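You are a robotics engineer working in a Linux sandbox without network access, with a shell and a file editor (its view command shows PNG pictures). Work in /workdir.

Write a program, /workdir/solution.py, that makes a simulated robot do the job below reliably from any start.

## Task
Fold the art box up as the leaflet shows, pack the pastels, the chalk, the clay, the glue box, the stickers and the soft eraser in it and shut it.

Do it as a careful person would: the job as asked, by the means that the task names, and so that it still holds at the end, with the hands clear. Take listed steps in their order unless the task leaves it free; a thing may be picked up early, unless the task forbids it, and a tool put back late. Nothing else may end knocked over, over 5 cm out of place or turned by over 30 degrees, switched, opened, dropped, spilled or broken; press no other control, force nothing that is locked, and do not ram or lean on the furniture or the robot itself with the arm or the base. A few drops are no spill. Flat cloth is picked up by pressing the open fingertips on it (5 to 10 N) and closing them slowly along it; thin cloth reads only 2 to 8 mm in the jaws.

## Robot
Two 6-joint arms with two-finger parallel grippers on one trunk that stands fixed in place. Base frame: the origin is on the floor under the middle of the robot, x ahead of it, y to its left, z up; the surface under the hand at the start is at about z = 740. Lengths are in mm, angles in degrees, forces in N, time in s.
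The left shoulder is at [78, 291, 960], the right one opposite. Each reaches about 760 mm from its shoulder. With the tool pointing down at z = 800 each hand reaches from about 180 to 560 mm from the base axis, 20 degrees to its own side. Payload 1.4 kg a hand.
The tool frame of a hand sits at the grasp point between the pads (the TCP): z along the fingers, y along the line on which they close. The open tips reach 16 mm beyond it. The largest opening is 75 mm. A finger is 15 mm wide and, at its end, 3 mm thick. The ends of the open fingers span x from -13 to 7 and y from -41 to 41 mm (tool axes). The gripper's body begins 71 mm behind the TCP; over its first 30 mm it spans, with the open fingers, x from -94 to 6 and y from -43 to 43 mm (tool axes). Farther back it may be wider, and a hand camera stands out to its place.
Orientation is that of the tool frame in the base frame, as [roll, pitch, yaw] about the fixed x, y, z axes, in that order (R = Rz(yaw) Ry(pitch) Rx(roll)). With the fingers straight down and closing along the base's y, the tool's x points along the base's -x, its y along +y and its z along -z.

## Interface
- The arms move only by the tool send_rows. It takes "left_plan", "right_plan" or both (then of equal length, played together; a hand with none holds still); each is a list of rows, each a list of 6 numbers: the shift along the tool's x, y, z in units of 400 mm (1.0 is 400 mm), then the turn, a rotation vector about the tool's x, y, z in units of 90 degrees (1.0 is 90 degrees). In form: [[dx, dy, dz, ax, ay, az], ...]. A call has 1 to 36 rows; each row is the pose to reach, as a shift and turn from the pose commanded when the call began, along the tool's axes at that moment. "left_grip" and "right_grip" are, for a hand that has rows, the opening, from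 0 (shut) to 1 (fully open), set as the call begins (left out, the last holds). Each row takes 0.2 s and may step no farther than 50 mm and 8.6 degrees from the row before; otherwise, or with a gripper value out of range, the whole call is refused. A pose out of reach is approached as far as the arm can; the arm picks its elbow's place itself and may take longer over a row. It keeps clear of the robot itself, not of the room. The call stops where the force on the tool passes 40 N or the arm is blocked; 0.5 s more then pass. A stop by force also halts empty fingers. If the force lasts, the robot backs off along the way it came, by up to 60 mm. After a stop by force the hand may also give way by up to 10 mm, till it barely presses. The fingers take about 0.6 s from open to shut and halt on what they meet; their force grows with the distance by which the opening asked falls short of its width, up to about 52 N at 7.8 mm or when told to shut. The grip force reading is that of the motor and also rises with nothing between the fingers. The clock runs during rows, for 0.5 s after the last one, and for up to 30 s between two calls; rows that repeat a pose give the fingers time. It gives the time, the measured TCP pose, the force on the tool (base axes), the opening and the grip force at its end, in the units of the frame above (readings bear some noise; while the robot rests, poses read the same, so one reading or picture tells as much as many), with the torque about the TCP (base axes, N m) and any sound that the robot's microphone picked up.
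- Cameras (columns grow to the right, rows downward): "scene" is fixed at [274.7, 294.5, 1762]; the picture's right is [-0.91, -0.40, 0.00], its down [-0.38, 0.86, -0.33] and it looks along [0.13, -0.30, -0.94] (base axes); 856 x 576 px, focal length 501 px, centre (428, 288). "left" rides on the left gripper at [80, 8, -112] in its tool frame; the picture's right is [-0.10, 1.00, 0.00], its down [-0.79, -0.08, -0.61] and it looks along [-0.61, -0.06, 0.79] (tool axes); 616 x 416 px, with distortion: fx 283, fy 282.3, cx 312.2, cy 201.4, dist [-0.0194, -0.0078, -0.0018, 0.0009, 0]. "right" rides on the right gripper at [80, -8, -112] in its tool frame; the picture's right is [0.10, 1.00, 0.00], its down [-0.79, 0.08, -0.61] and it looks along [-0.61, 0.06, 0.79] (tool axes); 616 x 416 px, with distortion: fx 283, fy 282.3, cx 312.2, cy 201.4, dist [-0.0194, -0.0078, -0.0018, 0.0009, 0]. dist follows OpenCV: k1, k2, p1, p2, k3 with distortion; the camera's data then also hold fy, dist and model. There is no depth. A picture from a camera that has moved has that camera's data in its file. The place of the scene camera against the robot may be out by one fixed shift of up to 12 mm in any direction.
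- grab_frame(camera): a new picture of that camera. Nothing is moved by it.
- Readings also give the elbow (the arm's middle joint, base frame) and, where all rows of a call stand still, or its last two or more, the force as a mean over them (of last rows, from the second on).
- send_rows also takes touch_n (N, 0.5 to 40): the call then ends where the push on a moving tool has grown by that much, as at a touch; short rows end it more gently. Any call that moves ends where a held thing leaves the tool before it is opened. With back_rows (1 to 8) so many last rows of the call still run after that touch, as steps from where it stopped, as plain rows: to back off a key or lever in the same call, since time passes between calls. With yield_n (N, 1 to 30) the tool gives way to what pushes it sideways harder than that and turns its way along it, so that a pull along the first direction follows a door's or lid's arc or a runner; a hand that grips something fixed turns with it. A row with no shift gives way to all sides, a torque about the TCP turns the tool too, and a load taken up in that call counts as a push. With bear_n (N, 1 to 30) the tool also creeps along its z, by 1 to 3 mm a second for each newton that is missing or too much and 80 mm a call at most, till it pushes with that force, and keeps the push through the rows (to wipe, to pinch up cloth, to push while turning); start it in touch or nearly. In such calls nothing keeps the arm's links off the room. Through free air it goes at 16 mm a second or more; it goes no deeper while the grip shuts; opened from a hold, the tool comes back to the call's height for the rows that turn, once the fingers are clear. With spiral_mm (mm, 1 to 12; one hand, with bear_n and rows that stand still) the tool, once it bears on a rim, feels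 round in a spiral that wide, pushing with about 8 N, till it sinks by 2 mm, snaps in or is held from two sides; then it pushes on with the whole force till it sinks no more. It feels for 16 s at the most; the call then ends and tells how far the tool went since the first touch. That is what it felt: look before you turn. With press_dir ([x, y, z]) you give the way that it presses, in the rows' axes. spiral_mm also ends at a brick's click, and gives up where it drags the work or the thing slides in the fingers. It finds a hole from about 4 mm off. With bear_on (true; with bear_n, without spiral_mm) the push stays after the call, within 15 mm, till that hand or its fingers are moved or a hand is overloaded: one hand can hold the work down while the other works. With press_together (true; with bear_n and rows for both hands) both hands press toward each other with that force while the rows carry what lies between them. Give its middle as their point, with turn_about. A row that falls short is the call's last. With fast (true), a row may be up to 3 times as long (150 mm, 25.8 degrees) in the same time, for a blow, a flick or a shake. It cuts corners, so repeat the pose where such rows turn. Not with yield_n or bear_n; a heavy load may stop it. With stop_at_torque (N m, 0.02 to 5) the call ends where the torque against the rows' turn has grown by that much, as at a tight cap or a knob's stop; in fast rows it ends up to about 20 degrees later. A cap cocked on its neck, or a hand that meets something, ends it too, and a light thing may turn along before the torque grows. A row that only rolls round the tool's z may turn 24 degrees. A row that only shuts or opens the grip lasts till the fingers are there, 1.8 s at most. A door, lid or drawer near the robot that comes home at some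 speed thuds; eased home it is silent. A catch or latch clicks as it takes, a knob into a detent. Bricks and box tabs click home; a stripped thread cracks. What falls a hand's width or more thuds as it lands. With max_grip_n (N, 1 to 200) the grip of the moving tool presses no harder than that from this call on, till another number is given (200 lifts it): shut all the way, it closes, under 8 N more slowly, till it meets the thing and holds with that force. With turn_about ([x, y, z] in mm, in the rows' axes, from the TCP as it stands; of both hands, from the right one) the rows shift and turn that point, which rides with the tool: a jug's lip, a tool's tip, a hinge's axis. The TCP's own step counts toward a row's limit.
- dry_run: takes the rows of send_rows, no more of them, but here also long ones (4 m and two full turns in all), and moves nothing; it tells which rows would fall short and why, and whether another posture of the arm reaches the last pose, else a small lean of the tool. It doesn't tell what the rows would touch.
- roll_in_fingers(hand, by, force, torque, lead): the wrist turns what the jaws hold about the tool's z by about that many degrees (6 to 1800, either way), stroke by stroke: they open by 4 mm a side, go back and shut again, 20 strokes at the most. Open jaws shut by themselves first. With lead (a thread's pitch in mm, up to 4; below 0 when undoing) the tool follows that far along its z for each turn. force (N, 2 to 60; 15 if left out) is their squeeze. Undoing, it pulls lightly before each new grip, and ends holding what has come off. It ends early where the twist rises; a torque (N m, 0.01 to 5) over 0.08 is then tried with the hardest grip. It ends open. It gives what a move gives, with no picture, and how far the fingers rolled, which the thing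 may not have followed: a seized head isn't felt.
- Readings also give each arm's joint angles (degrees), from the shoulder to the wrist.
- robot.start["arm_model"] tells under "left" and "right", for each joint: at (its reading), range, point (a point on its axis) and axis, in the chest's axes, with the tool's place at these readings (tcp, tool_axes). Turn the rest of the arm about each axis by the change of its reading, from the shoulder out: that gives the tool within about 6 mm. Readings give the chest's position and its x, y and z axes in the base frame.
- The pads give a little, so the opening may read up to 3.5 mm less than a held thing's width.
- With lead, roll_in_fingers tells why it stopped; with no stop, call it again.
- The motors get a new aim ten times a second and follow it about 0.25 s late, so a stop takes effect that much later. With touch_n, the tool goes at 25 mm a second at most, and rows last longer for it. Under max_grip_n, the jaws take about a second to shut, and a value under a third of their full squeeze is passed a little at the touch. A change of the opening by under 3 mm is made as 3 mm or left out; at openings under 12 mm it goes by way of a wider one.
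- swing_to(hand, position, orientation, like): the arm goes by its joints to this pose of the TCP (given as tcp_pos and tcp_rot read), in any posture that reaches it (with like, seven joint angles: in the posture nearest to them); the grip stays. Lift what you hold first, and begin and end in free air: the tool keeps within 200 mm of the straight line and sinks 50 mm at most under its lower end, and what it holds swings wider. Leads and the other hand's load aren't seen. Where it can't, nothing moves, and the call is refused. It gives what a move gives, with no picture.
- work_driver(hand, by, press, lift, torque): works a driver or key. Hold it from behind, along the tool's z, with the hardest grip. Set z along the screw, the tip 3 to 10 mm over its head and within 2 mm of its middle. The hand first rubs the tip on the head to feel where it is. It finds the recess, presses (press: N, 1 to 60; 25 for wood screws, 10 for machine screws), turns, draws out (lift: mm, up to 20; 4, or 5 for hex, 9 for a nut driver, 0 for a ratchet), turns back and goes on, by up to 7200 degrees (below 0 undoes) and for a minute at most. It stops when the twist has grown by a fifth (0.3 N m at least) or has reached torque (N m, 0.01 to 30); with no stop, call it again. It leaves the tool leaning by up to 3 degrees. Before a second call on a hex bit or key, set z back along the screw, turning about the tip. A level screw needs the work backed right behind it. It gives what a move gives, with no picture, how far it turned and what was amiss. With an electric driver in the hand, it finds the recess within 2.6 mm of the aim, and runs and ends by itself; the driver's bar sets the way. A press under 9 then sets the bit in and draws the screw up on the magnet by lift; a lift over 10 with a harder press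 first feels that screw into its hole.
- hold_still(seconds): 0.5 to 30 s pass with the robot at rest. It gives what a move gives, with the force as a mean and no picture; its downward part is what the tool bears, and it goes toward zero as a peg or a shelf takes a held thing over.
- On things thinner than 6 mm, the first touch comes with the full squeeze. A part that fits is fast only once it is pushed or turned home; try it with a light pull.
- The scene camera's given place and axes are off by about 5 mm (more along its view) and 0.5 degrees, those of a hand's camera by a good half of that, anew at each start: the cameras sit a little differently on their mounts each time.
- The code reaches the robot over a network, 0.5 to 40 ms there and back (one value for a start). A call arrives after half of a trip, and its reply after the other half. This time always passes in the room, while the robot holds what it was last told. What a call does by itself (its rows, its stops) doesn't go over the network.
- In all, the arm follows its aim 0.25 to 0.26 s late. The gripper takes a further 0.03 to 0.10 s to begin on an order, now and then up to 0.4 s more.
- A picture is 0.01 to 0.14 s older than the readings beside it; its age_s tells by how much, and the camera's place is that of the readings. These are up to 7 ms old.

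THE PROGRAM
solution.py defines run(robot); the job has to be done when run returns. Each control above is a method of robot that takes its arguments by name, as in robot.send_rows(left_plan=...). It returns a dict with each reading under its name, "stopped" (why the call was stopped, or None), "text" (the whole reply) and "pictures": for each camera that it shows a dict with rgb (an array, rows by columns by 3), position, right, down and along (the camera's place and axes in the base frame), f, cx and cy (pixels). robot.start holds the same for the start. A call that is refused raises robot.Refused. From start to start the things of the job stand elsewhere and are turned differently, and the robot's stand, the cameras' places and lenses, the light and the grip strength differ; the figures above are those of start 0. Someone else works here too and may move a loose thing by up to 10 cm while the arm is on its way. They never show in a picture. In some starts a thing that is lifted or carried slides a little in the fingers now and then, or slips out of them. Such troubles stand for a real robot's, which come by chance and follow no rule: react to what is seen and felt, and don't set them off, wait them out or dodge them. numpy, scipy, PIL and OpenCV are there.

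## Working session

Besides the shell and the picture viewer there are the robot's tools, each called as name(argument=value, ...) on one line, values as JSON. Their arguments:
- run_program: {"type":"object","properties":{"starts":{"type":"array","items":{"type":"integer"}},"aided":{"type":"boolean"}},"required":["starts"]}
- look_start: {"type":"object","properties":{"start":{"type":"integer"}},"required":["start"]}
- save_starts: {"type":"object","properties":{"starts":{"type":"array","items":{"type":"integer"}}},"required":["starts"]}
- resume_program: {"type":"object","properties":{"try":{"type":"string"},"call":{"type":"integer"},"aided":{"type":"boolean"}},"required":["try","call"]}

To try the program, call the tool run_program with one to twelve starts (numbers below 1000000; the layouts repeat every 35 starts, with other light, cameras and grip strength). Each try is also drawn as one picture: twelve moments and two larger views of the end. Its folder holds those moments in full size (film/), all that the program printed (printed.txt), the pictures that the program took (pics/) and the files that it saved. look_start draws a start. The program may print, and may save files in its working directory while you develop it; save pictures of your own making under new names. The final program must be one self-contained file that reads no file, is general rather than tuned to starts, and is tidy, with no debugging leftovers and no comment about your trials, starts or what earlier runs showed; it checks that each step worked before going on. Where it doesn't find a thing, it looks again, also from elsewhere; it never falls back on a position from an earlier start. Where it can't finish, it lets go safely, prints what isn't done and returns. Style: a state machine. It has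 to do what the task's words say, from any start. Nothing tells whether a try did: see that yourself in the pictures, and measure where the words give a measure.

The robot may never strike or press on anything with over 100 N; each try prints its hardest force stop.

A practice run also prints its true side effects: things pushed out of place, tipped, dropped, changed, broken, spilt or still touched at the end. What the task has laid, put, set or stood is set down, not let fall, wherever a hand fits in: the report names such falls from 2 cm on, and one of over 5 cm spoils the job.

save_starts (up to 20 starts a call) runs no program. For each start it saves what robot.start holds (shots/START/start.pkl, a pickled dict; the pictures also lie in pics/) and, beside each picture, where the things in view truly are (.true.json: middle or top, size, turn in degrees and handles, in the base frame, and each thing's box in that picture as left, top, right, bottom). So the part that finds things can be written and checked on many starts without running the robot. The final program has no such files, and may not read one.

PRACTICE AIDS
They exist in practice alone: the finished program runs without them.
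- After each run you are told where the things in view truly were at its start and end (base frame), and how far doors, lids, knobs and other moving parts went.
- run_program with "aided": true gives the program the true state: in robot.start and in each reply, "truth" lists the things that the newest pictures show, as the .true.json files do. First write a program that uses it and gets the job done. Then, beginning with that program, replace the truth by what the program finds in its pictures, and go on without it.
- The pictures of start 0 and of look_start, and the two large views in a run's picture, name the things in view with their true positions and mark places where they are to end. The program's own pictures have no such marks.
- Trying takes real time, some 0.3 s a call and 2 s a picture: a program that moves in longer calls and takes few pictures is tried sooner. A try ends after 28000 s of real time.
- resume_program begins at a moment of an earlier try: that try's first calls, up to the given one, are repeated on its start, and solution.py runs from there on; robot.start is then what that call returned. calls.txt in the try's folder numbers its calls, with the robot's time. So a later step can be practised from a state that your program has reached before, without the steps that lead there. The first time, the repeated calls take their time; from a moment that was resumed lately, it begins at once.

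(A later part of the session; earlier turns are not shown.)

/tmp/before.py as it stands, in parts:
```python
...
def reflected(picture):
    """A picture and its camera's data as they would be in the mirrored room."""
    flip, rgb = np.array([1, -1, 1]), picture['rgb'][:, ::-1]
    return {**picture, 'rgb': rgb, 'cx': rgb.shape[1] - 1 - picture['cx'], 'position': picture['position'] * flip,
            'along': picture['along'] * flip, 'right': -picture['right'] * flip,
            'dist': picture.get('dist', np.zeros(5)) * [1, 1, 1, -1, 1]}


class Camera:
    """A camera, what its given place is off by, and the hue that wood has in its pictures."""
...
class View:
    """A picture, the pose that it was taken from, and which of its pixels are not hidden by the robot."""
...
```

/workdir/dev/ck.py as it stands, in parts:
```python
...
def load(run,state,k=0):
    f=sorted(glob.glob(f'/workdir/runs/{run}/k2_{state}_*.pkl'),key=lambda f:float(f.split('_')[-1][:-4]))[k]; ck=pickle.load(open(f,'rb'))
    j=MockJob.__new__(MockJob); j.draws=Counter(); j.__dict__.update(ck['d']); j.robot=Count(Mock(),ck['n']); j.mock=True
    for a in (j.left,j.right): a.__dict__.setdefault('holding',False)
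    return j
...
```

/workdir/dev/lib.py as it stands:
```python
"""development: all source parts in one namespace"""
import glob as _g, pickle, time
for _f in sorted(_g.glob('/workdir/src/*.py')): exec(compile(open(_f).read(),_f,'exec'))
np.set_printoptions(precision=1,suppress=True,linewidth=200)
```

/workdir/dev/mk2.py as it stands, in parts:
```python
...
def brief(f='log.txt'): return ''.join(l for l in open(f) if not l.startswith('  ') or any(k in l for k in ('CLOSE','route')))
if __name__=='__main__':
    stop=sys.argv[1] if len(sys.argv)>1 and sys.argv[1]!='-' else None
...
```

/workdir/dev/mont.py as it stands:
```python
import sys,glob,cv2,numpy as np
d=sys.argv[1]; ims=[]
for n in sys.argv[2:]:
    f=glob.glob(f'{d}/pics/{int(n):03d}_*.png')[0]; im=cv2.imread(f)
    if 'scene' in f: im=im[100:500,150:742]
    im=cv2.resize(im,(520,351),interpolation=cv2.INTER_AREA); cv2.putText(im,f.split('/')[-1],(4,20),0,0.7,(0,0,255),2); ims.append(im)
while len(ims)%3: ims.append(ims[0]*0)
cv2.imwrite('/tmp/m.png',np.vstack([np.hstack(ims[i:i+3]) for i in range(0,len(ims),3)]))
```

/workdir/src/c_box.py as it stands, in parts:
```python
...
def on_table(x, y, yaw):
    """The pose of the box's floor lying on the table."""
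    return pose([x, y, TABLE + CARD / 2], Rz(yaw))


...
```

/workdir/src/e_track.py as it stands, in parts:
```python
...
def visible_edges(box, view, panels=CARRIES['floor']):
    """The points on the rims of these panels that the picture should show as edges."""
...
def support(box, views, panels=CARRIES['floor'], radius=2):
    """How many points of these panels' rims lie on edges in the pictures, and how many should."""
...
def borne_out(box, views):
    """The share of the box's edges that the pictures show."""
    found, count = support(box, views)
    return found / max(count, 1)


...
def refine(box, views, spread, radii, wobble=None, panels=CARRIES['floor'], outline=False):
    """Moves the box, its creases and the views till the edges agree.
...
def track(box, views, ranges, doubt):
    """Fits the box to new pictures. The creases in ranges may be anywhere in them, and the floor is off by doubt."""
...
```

```bash
cd /workdir; ls runs/100_start3018/pics runs/101_start3018/pics | head -30; python3 - <<'E'
import cv2,glob,numpy as np
rows=[]
for d in ('100','101'):
    fs=sorted(glob.glob(f'runs/{d}_start3018/pics/*.png'))[-3:]
    ims=[]
    for f in fs:
        im=cv2.imread(f)
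        if 'scene' in f: im=im[170:470,250:694]
        im=cv2.resize(im,(616,416)); cv2.putText(im,d+' '+f.split('/')[-1],(4,20),0,0.7,(0,0,255),2); ims.append(im)
    rows.append(np.hstack(ims))
cv2.imwrite('/tmp/m.png',np.vstack(rows))
E
```

```text
runs/100_start3018/pics:
677_scene.json
677_scene.png
678_left.json
678_left.png
679_right.json
679_right.png

runs/101_start3018/pics:
679_scene.json
679_scene.png
680_left.json
680_left.png
681_right.json
681_right.png
```

View /tmp/m.png

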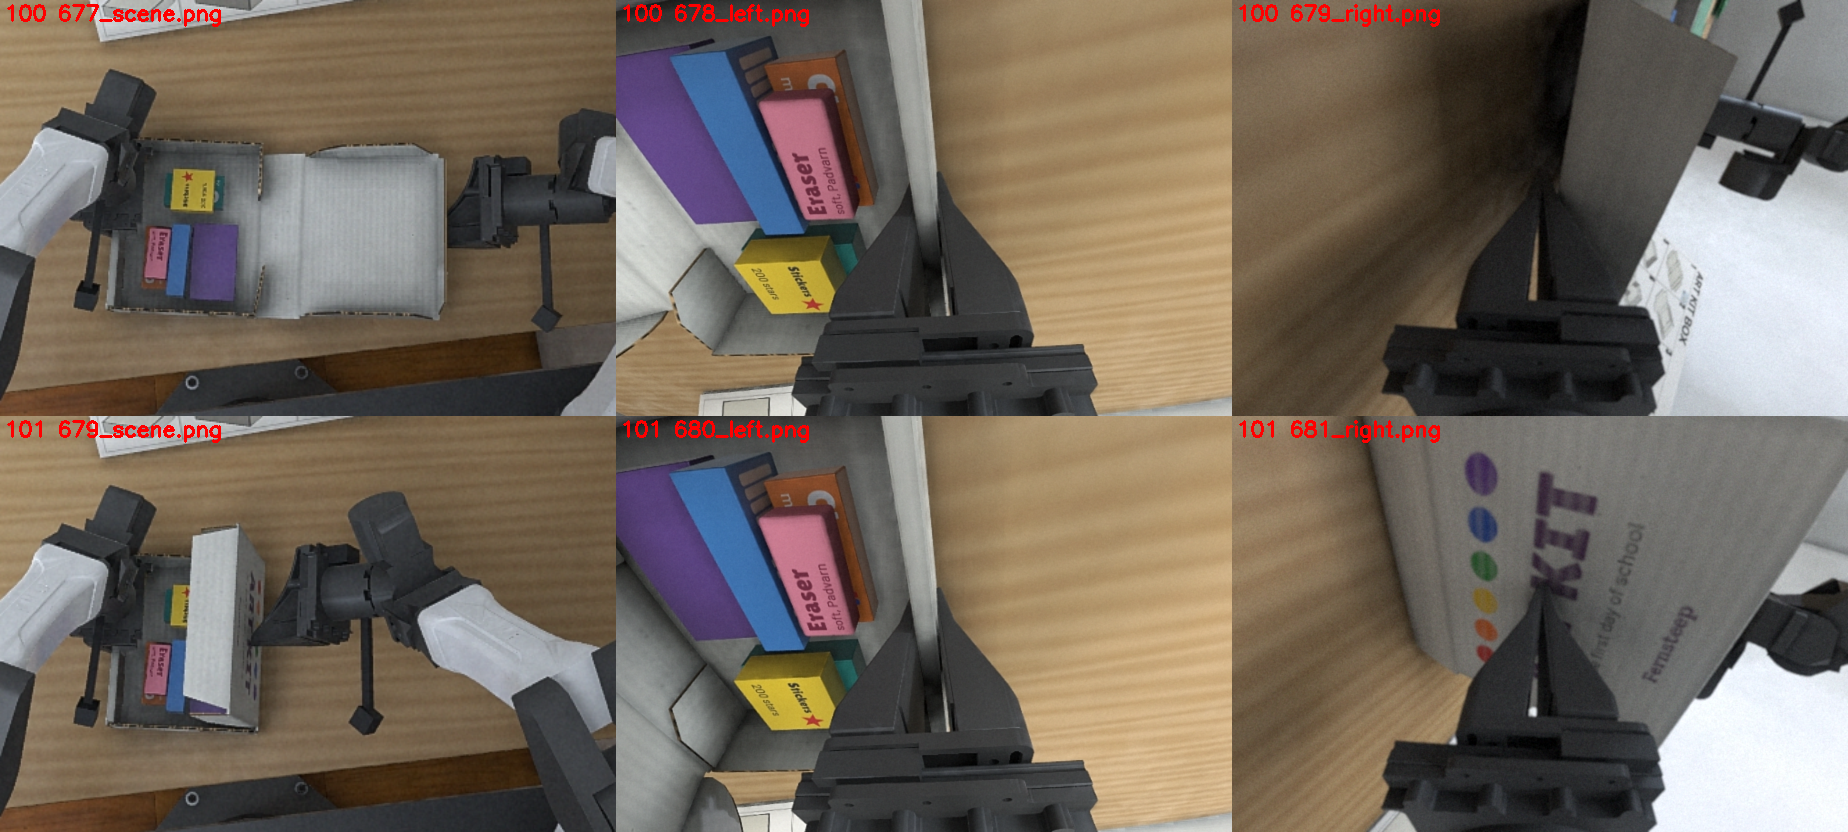

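```bash
cd /workdir/dev; cat ../runs/095_start3018/pics/647_left.json; echo; cat rv.py | head -40; cat > q41.py <<'E'
from lib import *
import json,glob,sys
from PIL import Image
D='/workdir/runs/095_start3018/pics/'
def view(n,mirror=-1):
    f=glob.glob(D+f'{n}_*.json')[0]; j=json.load(open(f)); j=j.get('camera',j)
    p={k:(np.array(v,float) if isinstance(v,list) else v) for k,v in j.items()}
    p['rgb']=np.array(Image.open(f[:-5]+'.png').convert('RGB'))
    p=reflected(p) if mirror<0 else p
    c=Camera(f); 
    if 'scene' not in f: c.wobble=np.repeat([10,3],3)
    else: c.wobble=np.repeat([4,0.3],3)
    v=View(c,p,(np.array([[0,0,2000.]]),np.array([1.])))
    v.free*= (cv2.erode((p['rgb'].max(-1)>75).astype(np.uint8),np.ones((9,9)))>0)
    return v
if __name__=='__main__':
  for ns in ((453,454,455),(645,646,647)):
    V=[view(n) for n in ns]
    box=Box(on_table(374,-46,9),dict(near=90,far=90,front=90,top=90,inner=90,near_front_ear=90,far_front_ear=90,near_back_ear=85,far_back_ear=90,back=20,flap=76,near_wing=90,far_wing=90))
    for v in V:
        refine(box,[v],{},(30,20,14,9,6,4,3),np.repeat([20,4],3),panels=~CARRIES['back'])
        v.camera.wobble=np.repeat([1.5,0.35],3)
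    b=track(box,V,dict(back=(0,60)),ON_TABLE).box
    print(ns,b.angles['back'],b.angles['lid'],borne_out(b,V))
    ims=[]
    for v,n in zip(V,ns):
        im=cv2.imread(glob.glob(D+f'{n}_*.png')[0])[:,::-1].copy()
        for p in visible_edges(b,v).pixels: cv2.circle(im,tuple((p*16).astype(int)),14,(0,0,255),-1,cv2.LINE_AA,4)
        ims.append(im[:416,:616] if im.shape[0]==416 else im[100:516,120:736])
    cv2.imwrite(f'/tmp/m{ns[0]}.png',np.hstack(ims))
E
python3 q41.py
```

```text
{"position": [260.9, 159.5, 1003.2], "right": [0.3663, 0.9035, -0.2228], "down": [0.748, -0.1435, 0.6479], "along": [0.5534, -0.404, -0.7284], "f": 283.0, "cx": 312.2, "cy": 201.4, "fy": 282.3, "dist": [-0.0194, -0.0078, -0.0018, 0.0009, 0], "model": "radial", "age_s": 0.042}
"""views rebuilt from a snap"""
from harness2 import *
def views_of(f):
    d=pickle.load(open(f,'rb')); out=[]; cams={}
    for r in d['raw']:
        m=r['mirror']; side=r['cam']; arm=None
        if side!='scene':
            arm=Arm(side,m); arm.q,arm.reported,arm.command,arm.opening=r['arms'][side]
        cam=arm.camera if arm else Camera('scene'); cam.mount,cam.wood,err=d['cal'][cam.name]
        if arm: arm.kin=Kinematics(side,err)
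        v=View(cam,r['pic'],r['balls']); v.raw=r; out.append(v)
    return d,out
def snaps(pattern,state):
    for run in sorted(glob.glob(f'/workdir/runs/{pattern}')):
        cur=None
        for l in open(run+'/log.txt'):
            if l.startswith('=='): cur=l.split()[1]
            if l.startswith('SNAP') and cur==state and os.path.exists(f:=f'{run}/snap_{int(l.split()[1]):02d}.pkl'): yield run.split('/')[-1],f
(453, 454, 455) 23.1609031705019 0.0 0.627713
(645, 646, 647) 0.38482673848166493 0.0 0.2719851
```

```bash
cd /workdir/dev; python3 -c "
import cv2,numpy as np
cv2.imwrite('/tmp/m.png',np.vstack([cv2.imread('/tmp/m453.png'),cv2.imread('/tmp/m645.png')]))"
```

```text
(no output)
```

View /tmp/m.png

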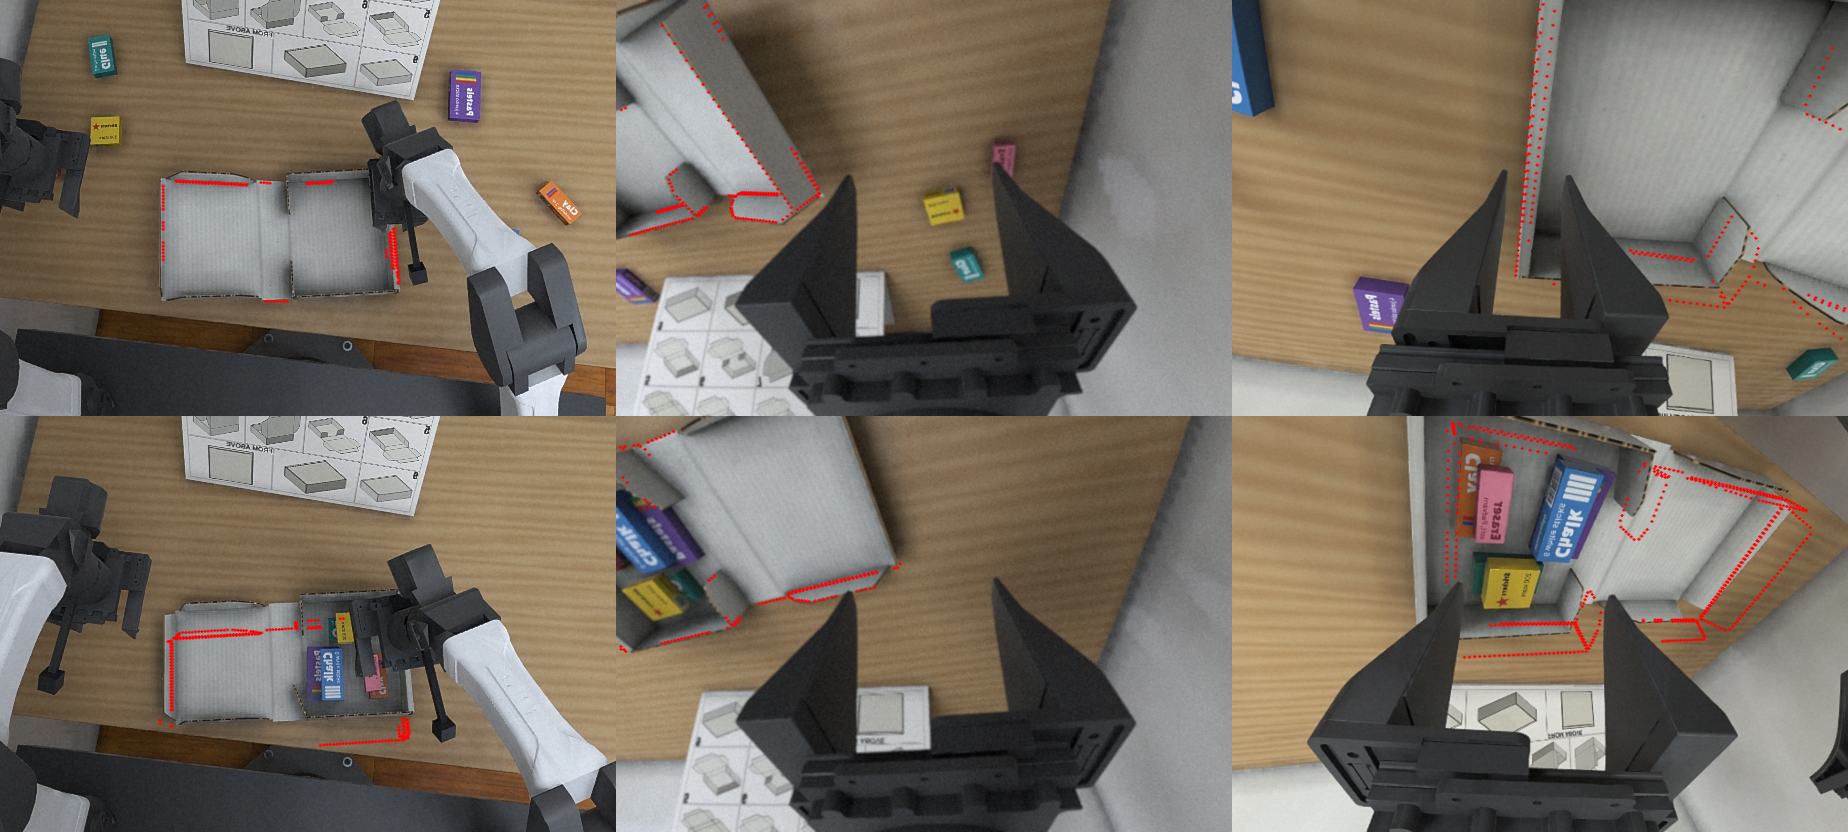

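```bash
cd /workdir/dev; cat > q42.py <<'E'
from q41 import *
ns=(645,646,647)
V=[view(n) for n in ns]
base=dict(near=90,far=90,front=90,top=90,inner=90,near_front_ear=90,far_front_ear=90,near_back_ear=70,far_back_ear=90,back=15,flap=76,near_wing=90,far_wing=90)
best=max(((x,y,w) for x in range(395,450,4) for y in range(-70,-20,4) for w in range(3,16,2)),key=lambda p:(lambda f,c:f-0.3*c)(*support(Box(on_table(*p),base),V[:1],~CARRIES['back'],3)))
print(best)
box=Box(on_table(*best),base)
for v in V[1:]:
    refine(box,[v],{},(30,20,14,9,6,4,3),np.repeat([20,4],3),panels=~CARRIES['back'])
for v in V: v.camera.wobble=np.repeat([3,0.7],3)
b=track(box,V,dict(back=(0,60),flap=(0,110),near_back_ear=(0,120)),ON_TABLE).box
print(ns,b.angles,borne_out(b,V))
for a in range(0,30,2): print(a,np.round(support(b.but(back=a),V,CARRIES['back'],2)))
ims=[]
for v,n in zip(V,ns):
    im=cv2.imread(glob.glob(D+f'{n}_*.png')[0])[:,::-1].copy()
    for p in visible_edges(b,v).pixels: cv2.circle(im,tuple((p*16).astype(int)),14,(0,0,255),-1,cv2.LINE_AA,4)
    ims.append(im[:416,:616] if im.shape[0]==416 else im[100:516,120:736])
cv2.imwrite('/tmp/m.png',np.hstack(ims))
E
python3 q42.py
```

```text
(407, -70, 5)
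(645, 646, 647) {'far': np.float64(90.16562040698653), 'near': np.float64(90.20964287533405), 'far_front_ear': np.float64(90.0), 'far_back_ear': np.float64(89.92644452140475), 'near_front_ear': np.float64(90.0), 'near_back_ear': np.float64(69.07041840354879), 'front': np.float64(90.01035916460098), 'top': np.float64(90.00027888600013), 'inner': np.float64(90.0), 'back': np.float64(-1.7588673694199901), 'lid': 0.0, 'flap': np.float64(76.1253241375795), 'far_wing': np.float64(90.00053527864975), 'near_wing': np.float64(89.97225112918491)} 0.21938601
0 [122. 656.]
2 [ 88. 656.]
4 [ 78. 738.]
6 [ 69. 732.]
8 [ 65. 722.]
10 [ 69. 706.]
12 [ 77. 707.]
14 [ 71. 704.]
16 [ 55. 700.]
18 [ 60. 693.]
20 [ 66. 695.]
22 [ 41. 626.]
24 [ 38. 625.]
26 [ 55. 662.]
28 [ 55. 650.]
```

View /tmp/m.png

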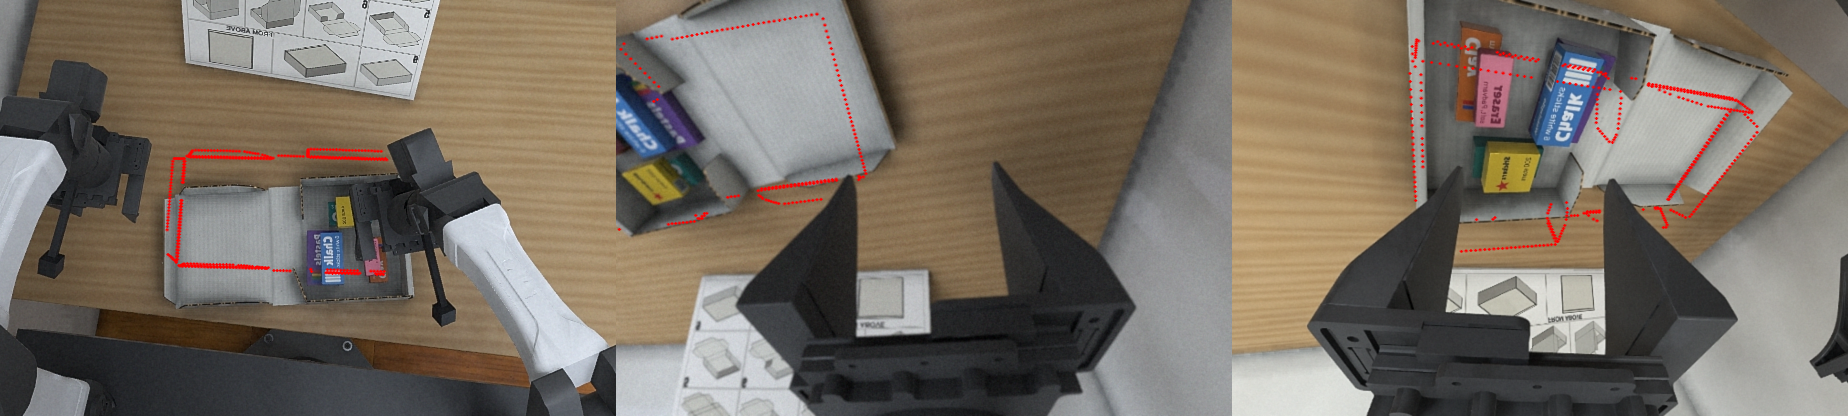

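```bash
cd /workdir/dev; sed -i 's/range(395,450,4) for y in range(-70,-20,4) for w in range(3,16,2)/range(325,400,3) for y in range(-75,-20,3) for w in range(1,16,2)/; s/print(ns,b.angles,/print(ns,{k:round(v) for k,v in b.angles.items()},b.floor[:2,3],/' q42.py; python3 q42.py | tr '\n' ';'
```

```text
(355, -24, 15);(645, 646, 647) {'far': 90, 'near': 90, 'far_front_ear': 90, 'far_back_ear': 90, 'near_front_ear': 90, 'near_back_ear': 97, 'front': 90, 'top': 90, 'inner': 90, 'back': 51, 'lid': 0, 'flap': 9, 'far_wing': 90, 'near_wing': 90} [355. -24.] 0.25024292;0 [161. 397.];2 [135. 398.];4 [121. 397.];6 [117. 396.];8 [110. 396.];10 [ 99. 394.];12 [ 95. 386.];14 [ 88. 375.];16 [ 82. 368.];18 [ 79. 359.];20 [ 75. 346.];22 [ 74. 343.];24 [ 65. 327.];26 [ 84. 409.];28 [ 75. 403.];
```

View /tmp/m.png

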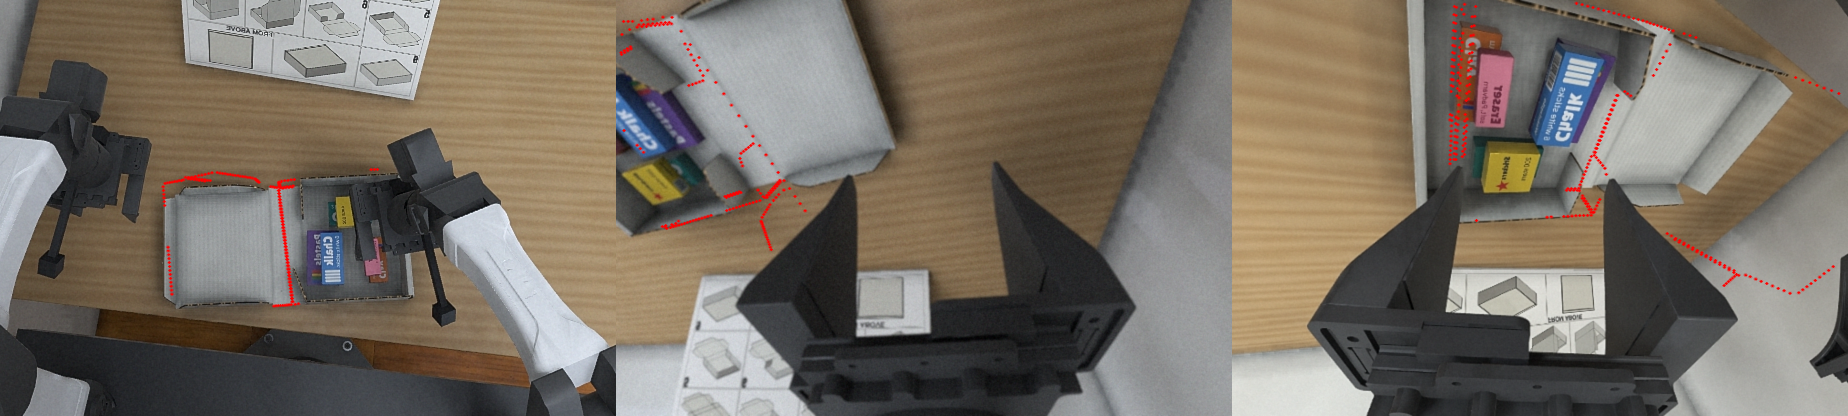

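```bash
cd /workdir/dev; sed -i 's/max(-1)>75).astype(np.uint8),np.ones((9,9)))>0)/max(-1)>0).astype(np.uint8),np.ones((9,9)))>0)/' q41.py; sed -i 's/range(325,400,3) for y in range(-75,-20,3) for w in range(1,16,2)/range(355,386,3) for y in range(-80,-50,3) for w in range(4,13,1)/; s/(30,20,14,9,6,4,3)/(20,14,9,6,4,3)/' q42.py; python3 q42.py | tr '\n' ';'
```

```text
(364, -71, 4);(645, 646, 647) {'far': 89, 'near': 92, 'far_front_ear': 90, 'far_back_ear': 90, 'near_front_ear': 90, 'near_back_ear': 70, 'front': 89, 'top': 90, 'inner': 90, 'back': -2, 'lid': 0, 'flap': 78, 'far_wing': 88, 'near_wing': 92} [366.1 -71.2] 0.69619507;0 [423. 760.];2 [362. 775.];4 [343. 823.];6 [294. 825.];8 [264. 825.];10 [278. 828.];12 [280. 828.];14 [258. 826.];16 [246. 828.];18 [234. 830.];20 [180. 756.];22 [169. 754.];24 [154. 753.];26 [198. 842.];28 [226. 917.];
```

View /tmp/m.png

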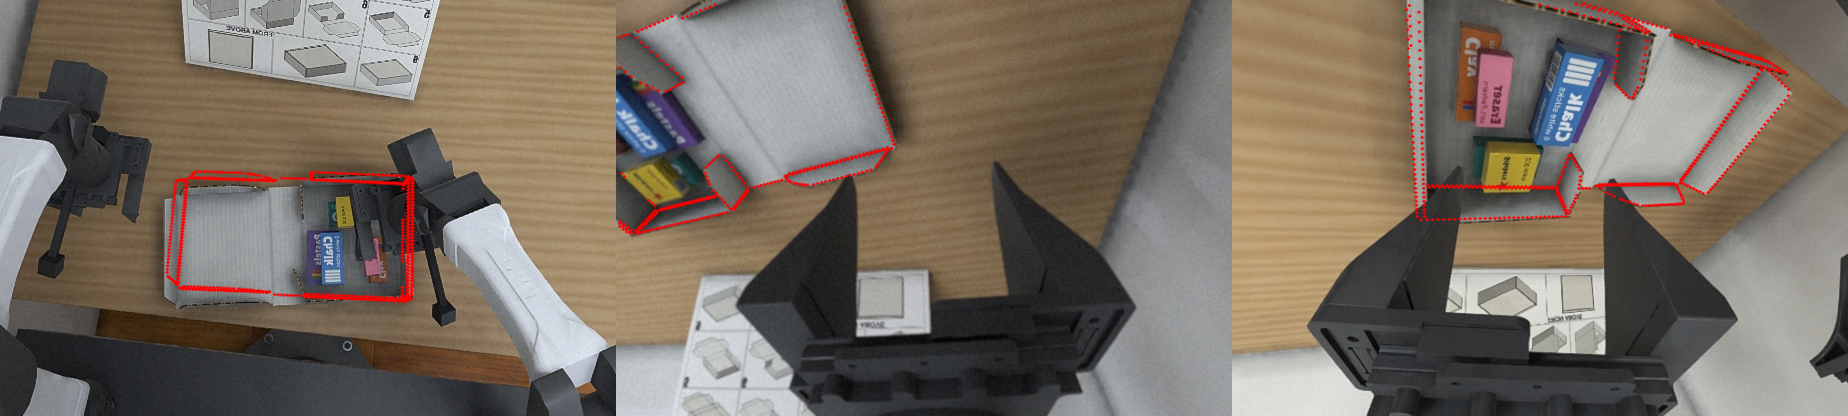

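```bash
cd /workdir; python3 - <<'E'
import cv2,glob,numpy as np
ims=[]
for n in (453,473,480,493,499,511,517,526,529,532,544,554,559,565,579,586,598,601,604,612,625,632,644,645):
    f=glob.glob(f'runs/095_start3018/pics/{n}_scene.png')[0]
    im=cv2.imread(f)[170:470,200:700]; im=cv2.resize(im,(420,252),interpolation=cv2.INTER_AREA); cv2.putText(im,str(n),(4,20),0,0.7,(0,0,255),2); ims.append(im)
cv2.imwrite('/tmp/m.png',np.vstack([np.hstack(ims[i:i+4]) for i in range(0,len(ims),4)]))
E
```

```text
(no output)
```

View /tmp/m.png

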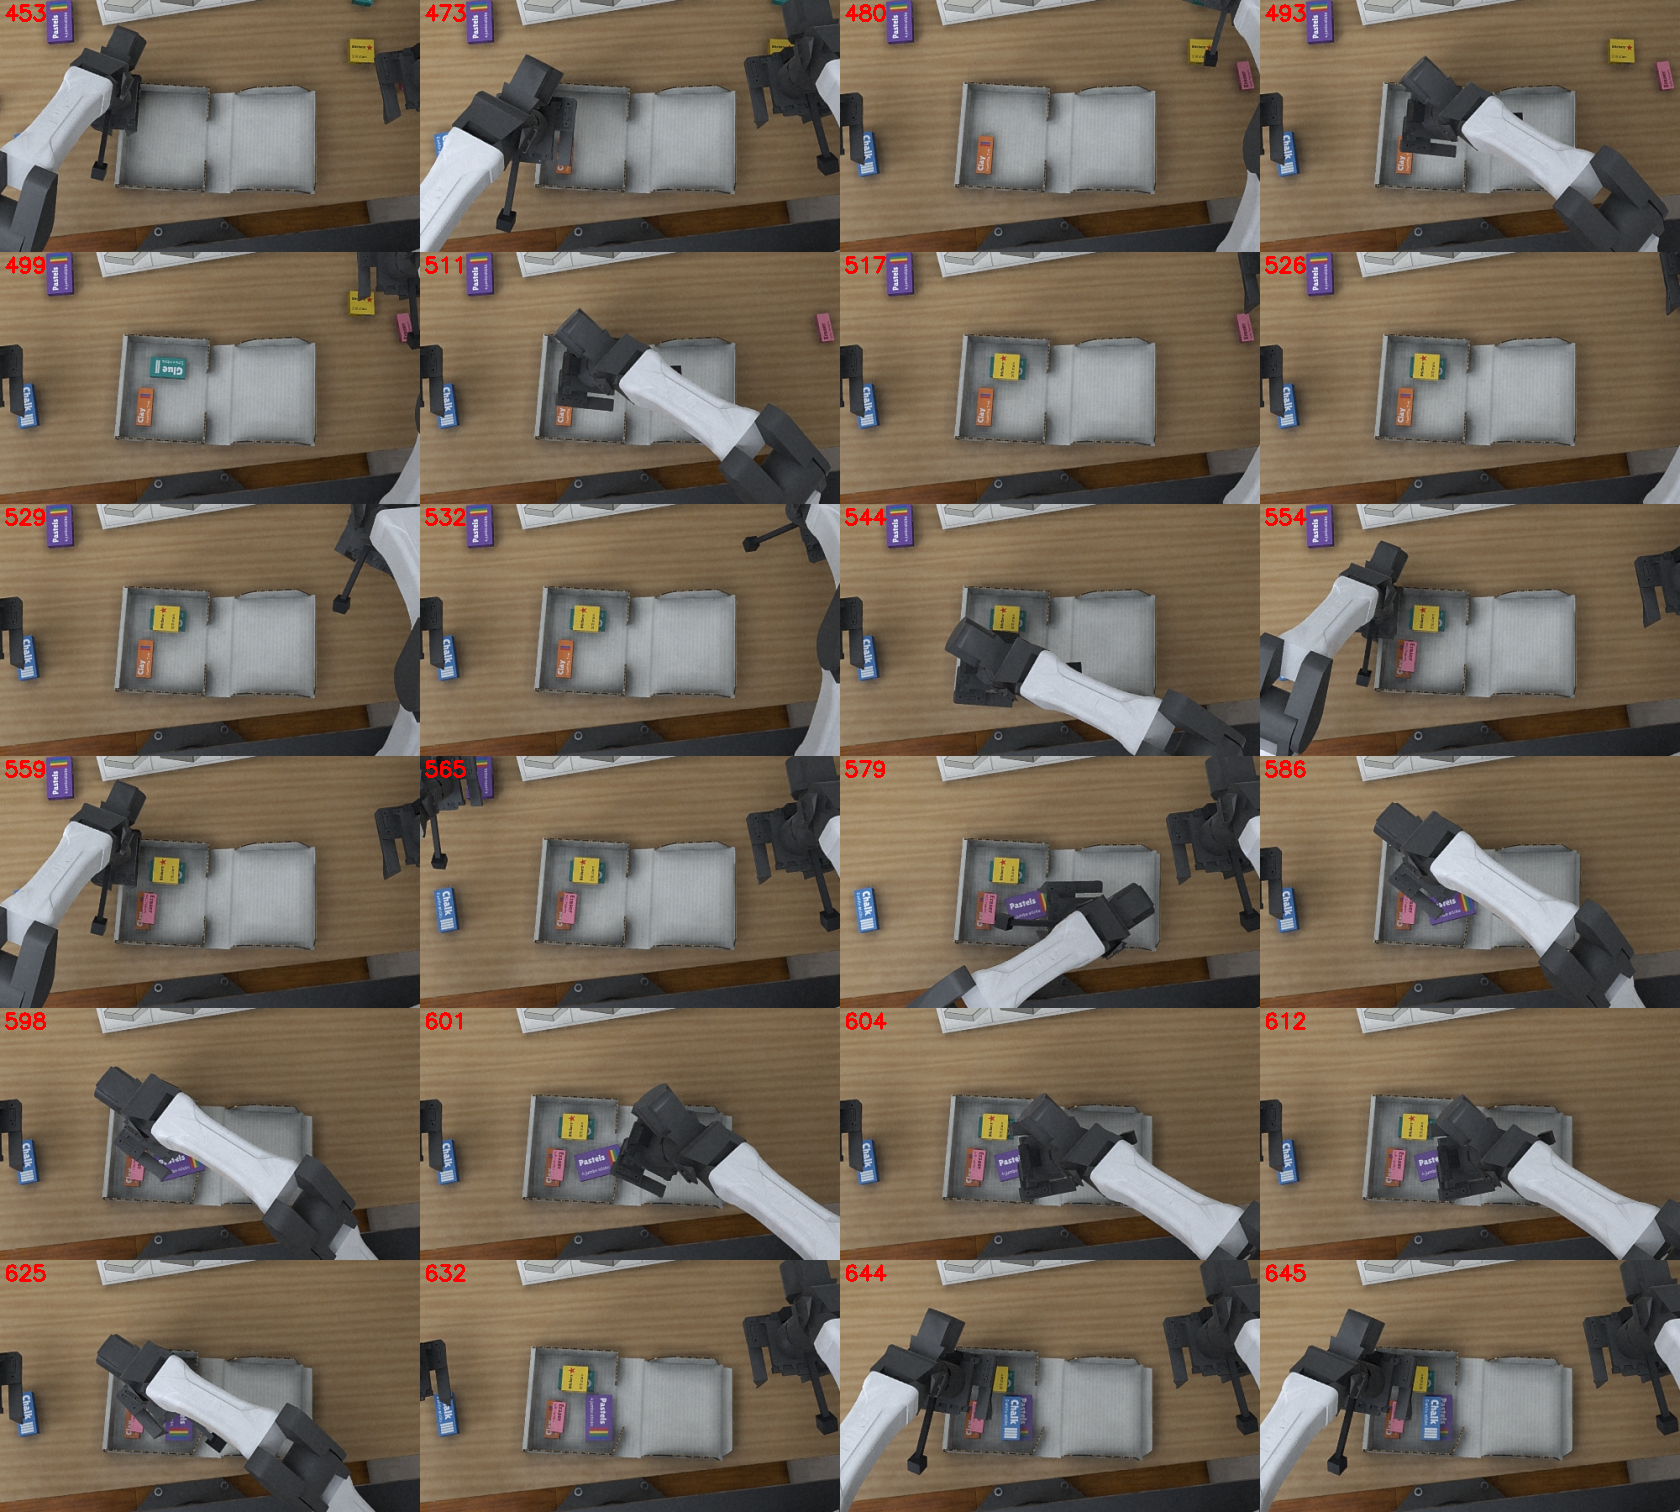

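```bash
cd /workdir; python3 dev/mont.py runs/095_start3018 564 578 581 582 585 597 600 603 611; grep -n "THINGS = " -A8 src/e_where.py; grep -n "def lies_flat" -A12 src/e_where.py; grep -n "def has_left" -A16 src/e_where.py; sed -n 530,552p runs/095_start3018/calls.txt | tr '\n' '|'
```

```text
8:THINGS = {
9-    'pastels': Thing((92, 54, 17), (0.08, 0.8)),
10-    'glue box': Thing((72, 40, 20), (-0.85, 0.29)),
11-    'stickers': Thing((50, 50, 20), (-0.03, -0.74)),
12-    'chalk': Thing((85, 36, 21), (-0.62, 0.7)),
13-    'clay': Thing((75, 30, 18), (0.36, -0.36)),
14-    'soft eraser': Thing((60, 26, 16), (0.3, 0.45)),
15-}
16-
198:def lies_flat(block, blocks):
199-    """Whether a thing lies by itself on the table or the box's floor, or else on one of the blocks."""
200-    if block.bottom() < TABLE + 4:
201-        return all(other.room(block.outline(), 0).min() > -6 for other in blocks)
202-    return any(abs(other.top() - block.bottom()) < 1 and other.room(block.pose[:3, 3] - [0, 0, block.size[2] / 2], 0) < 4 for other in blocks)
203-
204-
205-def has_left(name, block, views):
206-    """Whether none of some pictures shows a thing's colour where it lay."""
207-    points = block.outline()[None] + [0, 0, block.size[2] / 2]
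208-    return all(sample(coloured(view, name), view.project(points)).mean() < 0.1 for view in views)
209-
210-
205:def has_left(name, block, views):
206-    """Whether none of some pictures shows a thing's colour where it lay."""
207-    points = block.outline()[None] + [0, 0, block.size[2] / 2]
208-    return all(sample(coloured(view, name), view.project(points)).mean() < 0.1 for view in views)
209-
210-
211-def cells_near(block, reach):
212-    return np.linalg.norm(GRID - block.pose[:2, 3], axis=-1) < reach
213-
214-
215-def find_thing(name, views, box, blocks=(), where=True, height=10):
216-    """A thing in one of the cells where, at about that height, amid the box and blocks; None if not seen clearly."""
217-    size, masks = THINGS[name].size, [coloured(view, name) for view in views]
218-    share = from_above(views, masks, height)[0]
219-    score = (cv2.GaussianBlur(share, (0, 0), 12 / CELL) - cv2.GaussianBlur(share, (0, 0), 45 / CELL)
220-             - 3 * cv2.dilate(np.maximum(cv2.blur(share, (30, 30)) - 0.45, 0), np.ones((41, 41)))) * where
221-    peaks = sorted(np.argwhere((score > 0.12) & (score == cv2.dilate(score, np.ones((21, 21))))).tolist(), key=lambda k: -score[tuple(k)])
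530 907.8 s grab_frame|531 907.8 s grab_frame|532 909.4 s send_rows|533 911.5 s send_rows|534 911.5 s grab_frame|535 911.5 s grab_frame|536 913.6 s send_rows|537 915.2 s send_rows|538 916.1 s send_rows|539 919.4 s send_rows|540 921.0 s send_rows|541 925.8 s send_rows|542 927.5 s send_rows|543 928.4 s send_rows|544 930.1 s send_rows|545 931.7 s send_rows|546 933.6 s send_rows|547 936.2 s send_rows|548 936.3 s grab_frame|549 936.3 s grab_frame|550 936.6 s grab_frame|551 936.7 s grab_frame|552 936.7 s grab_frame|
```

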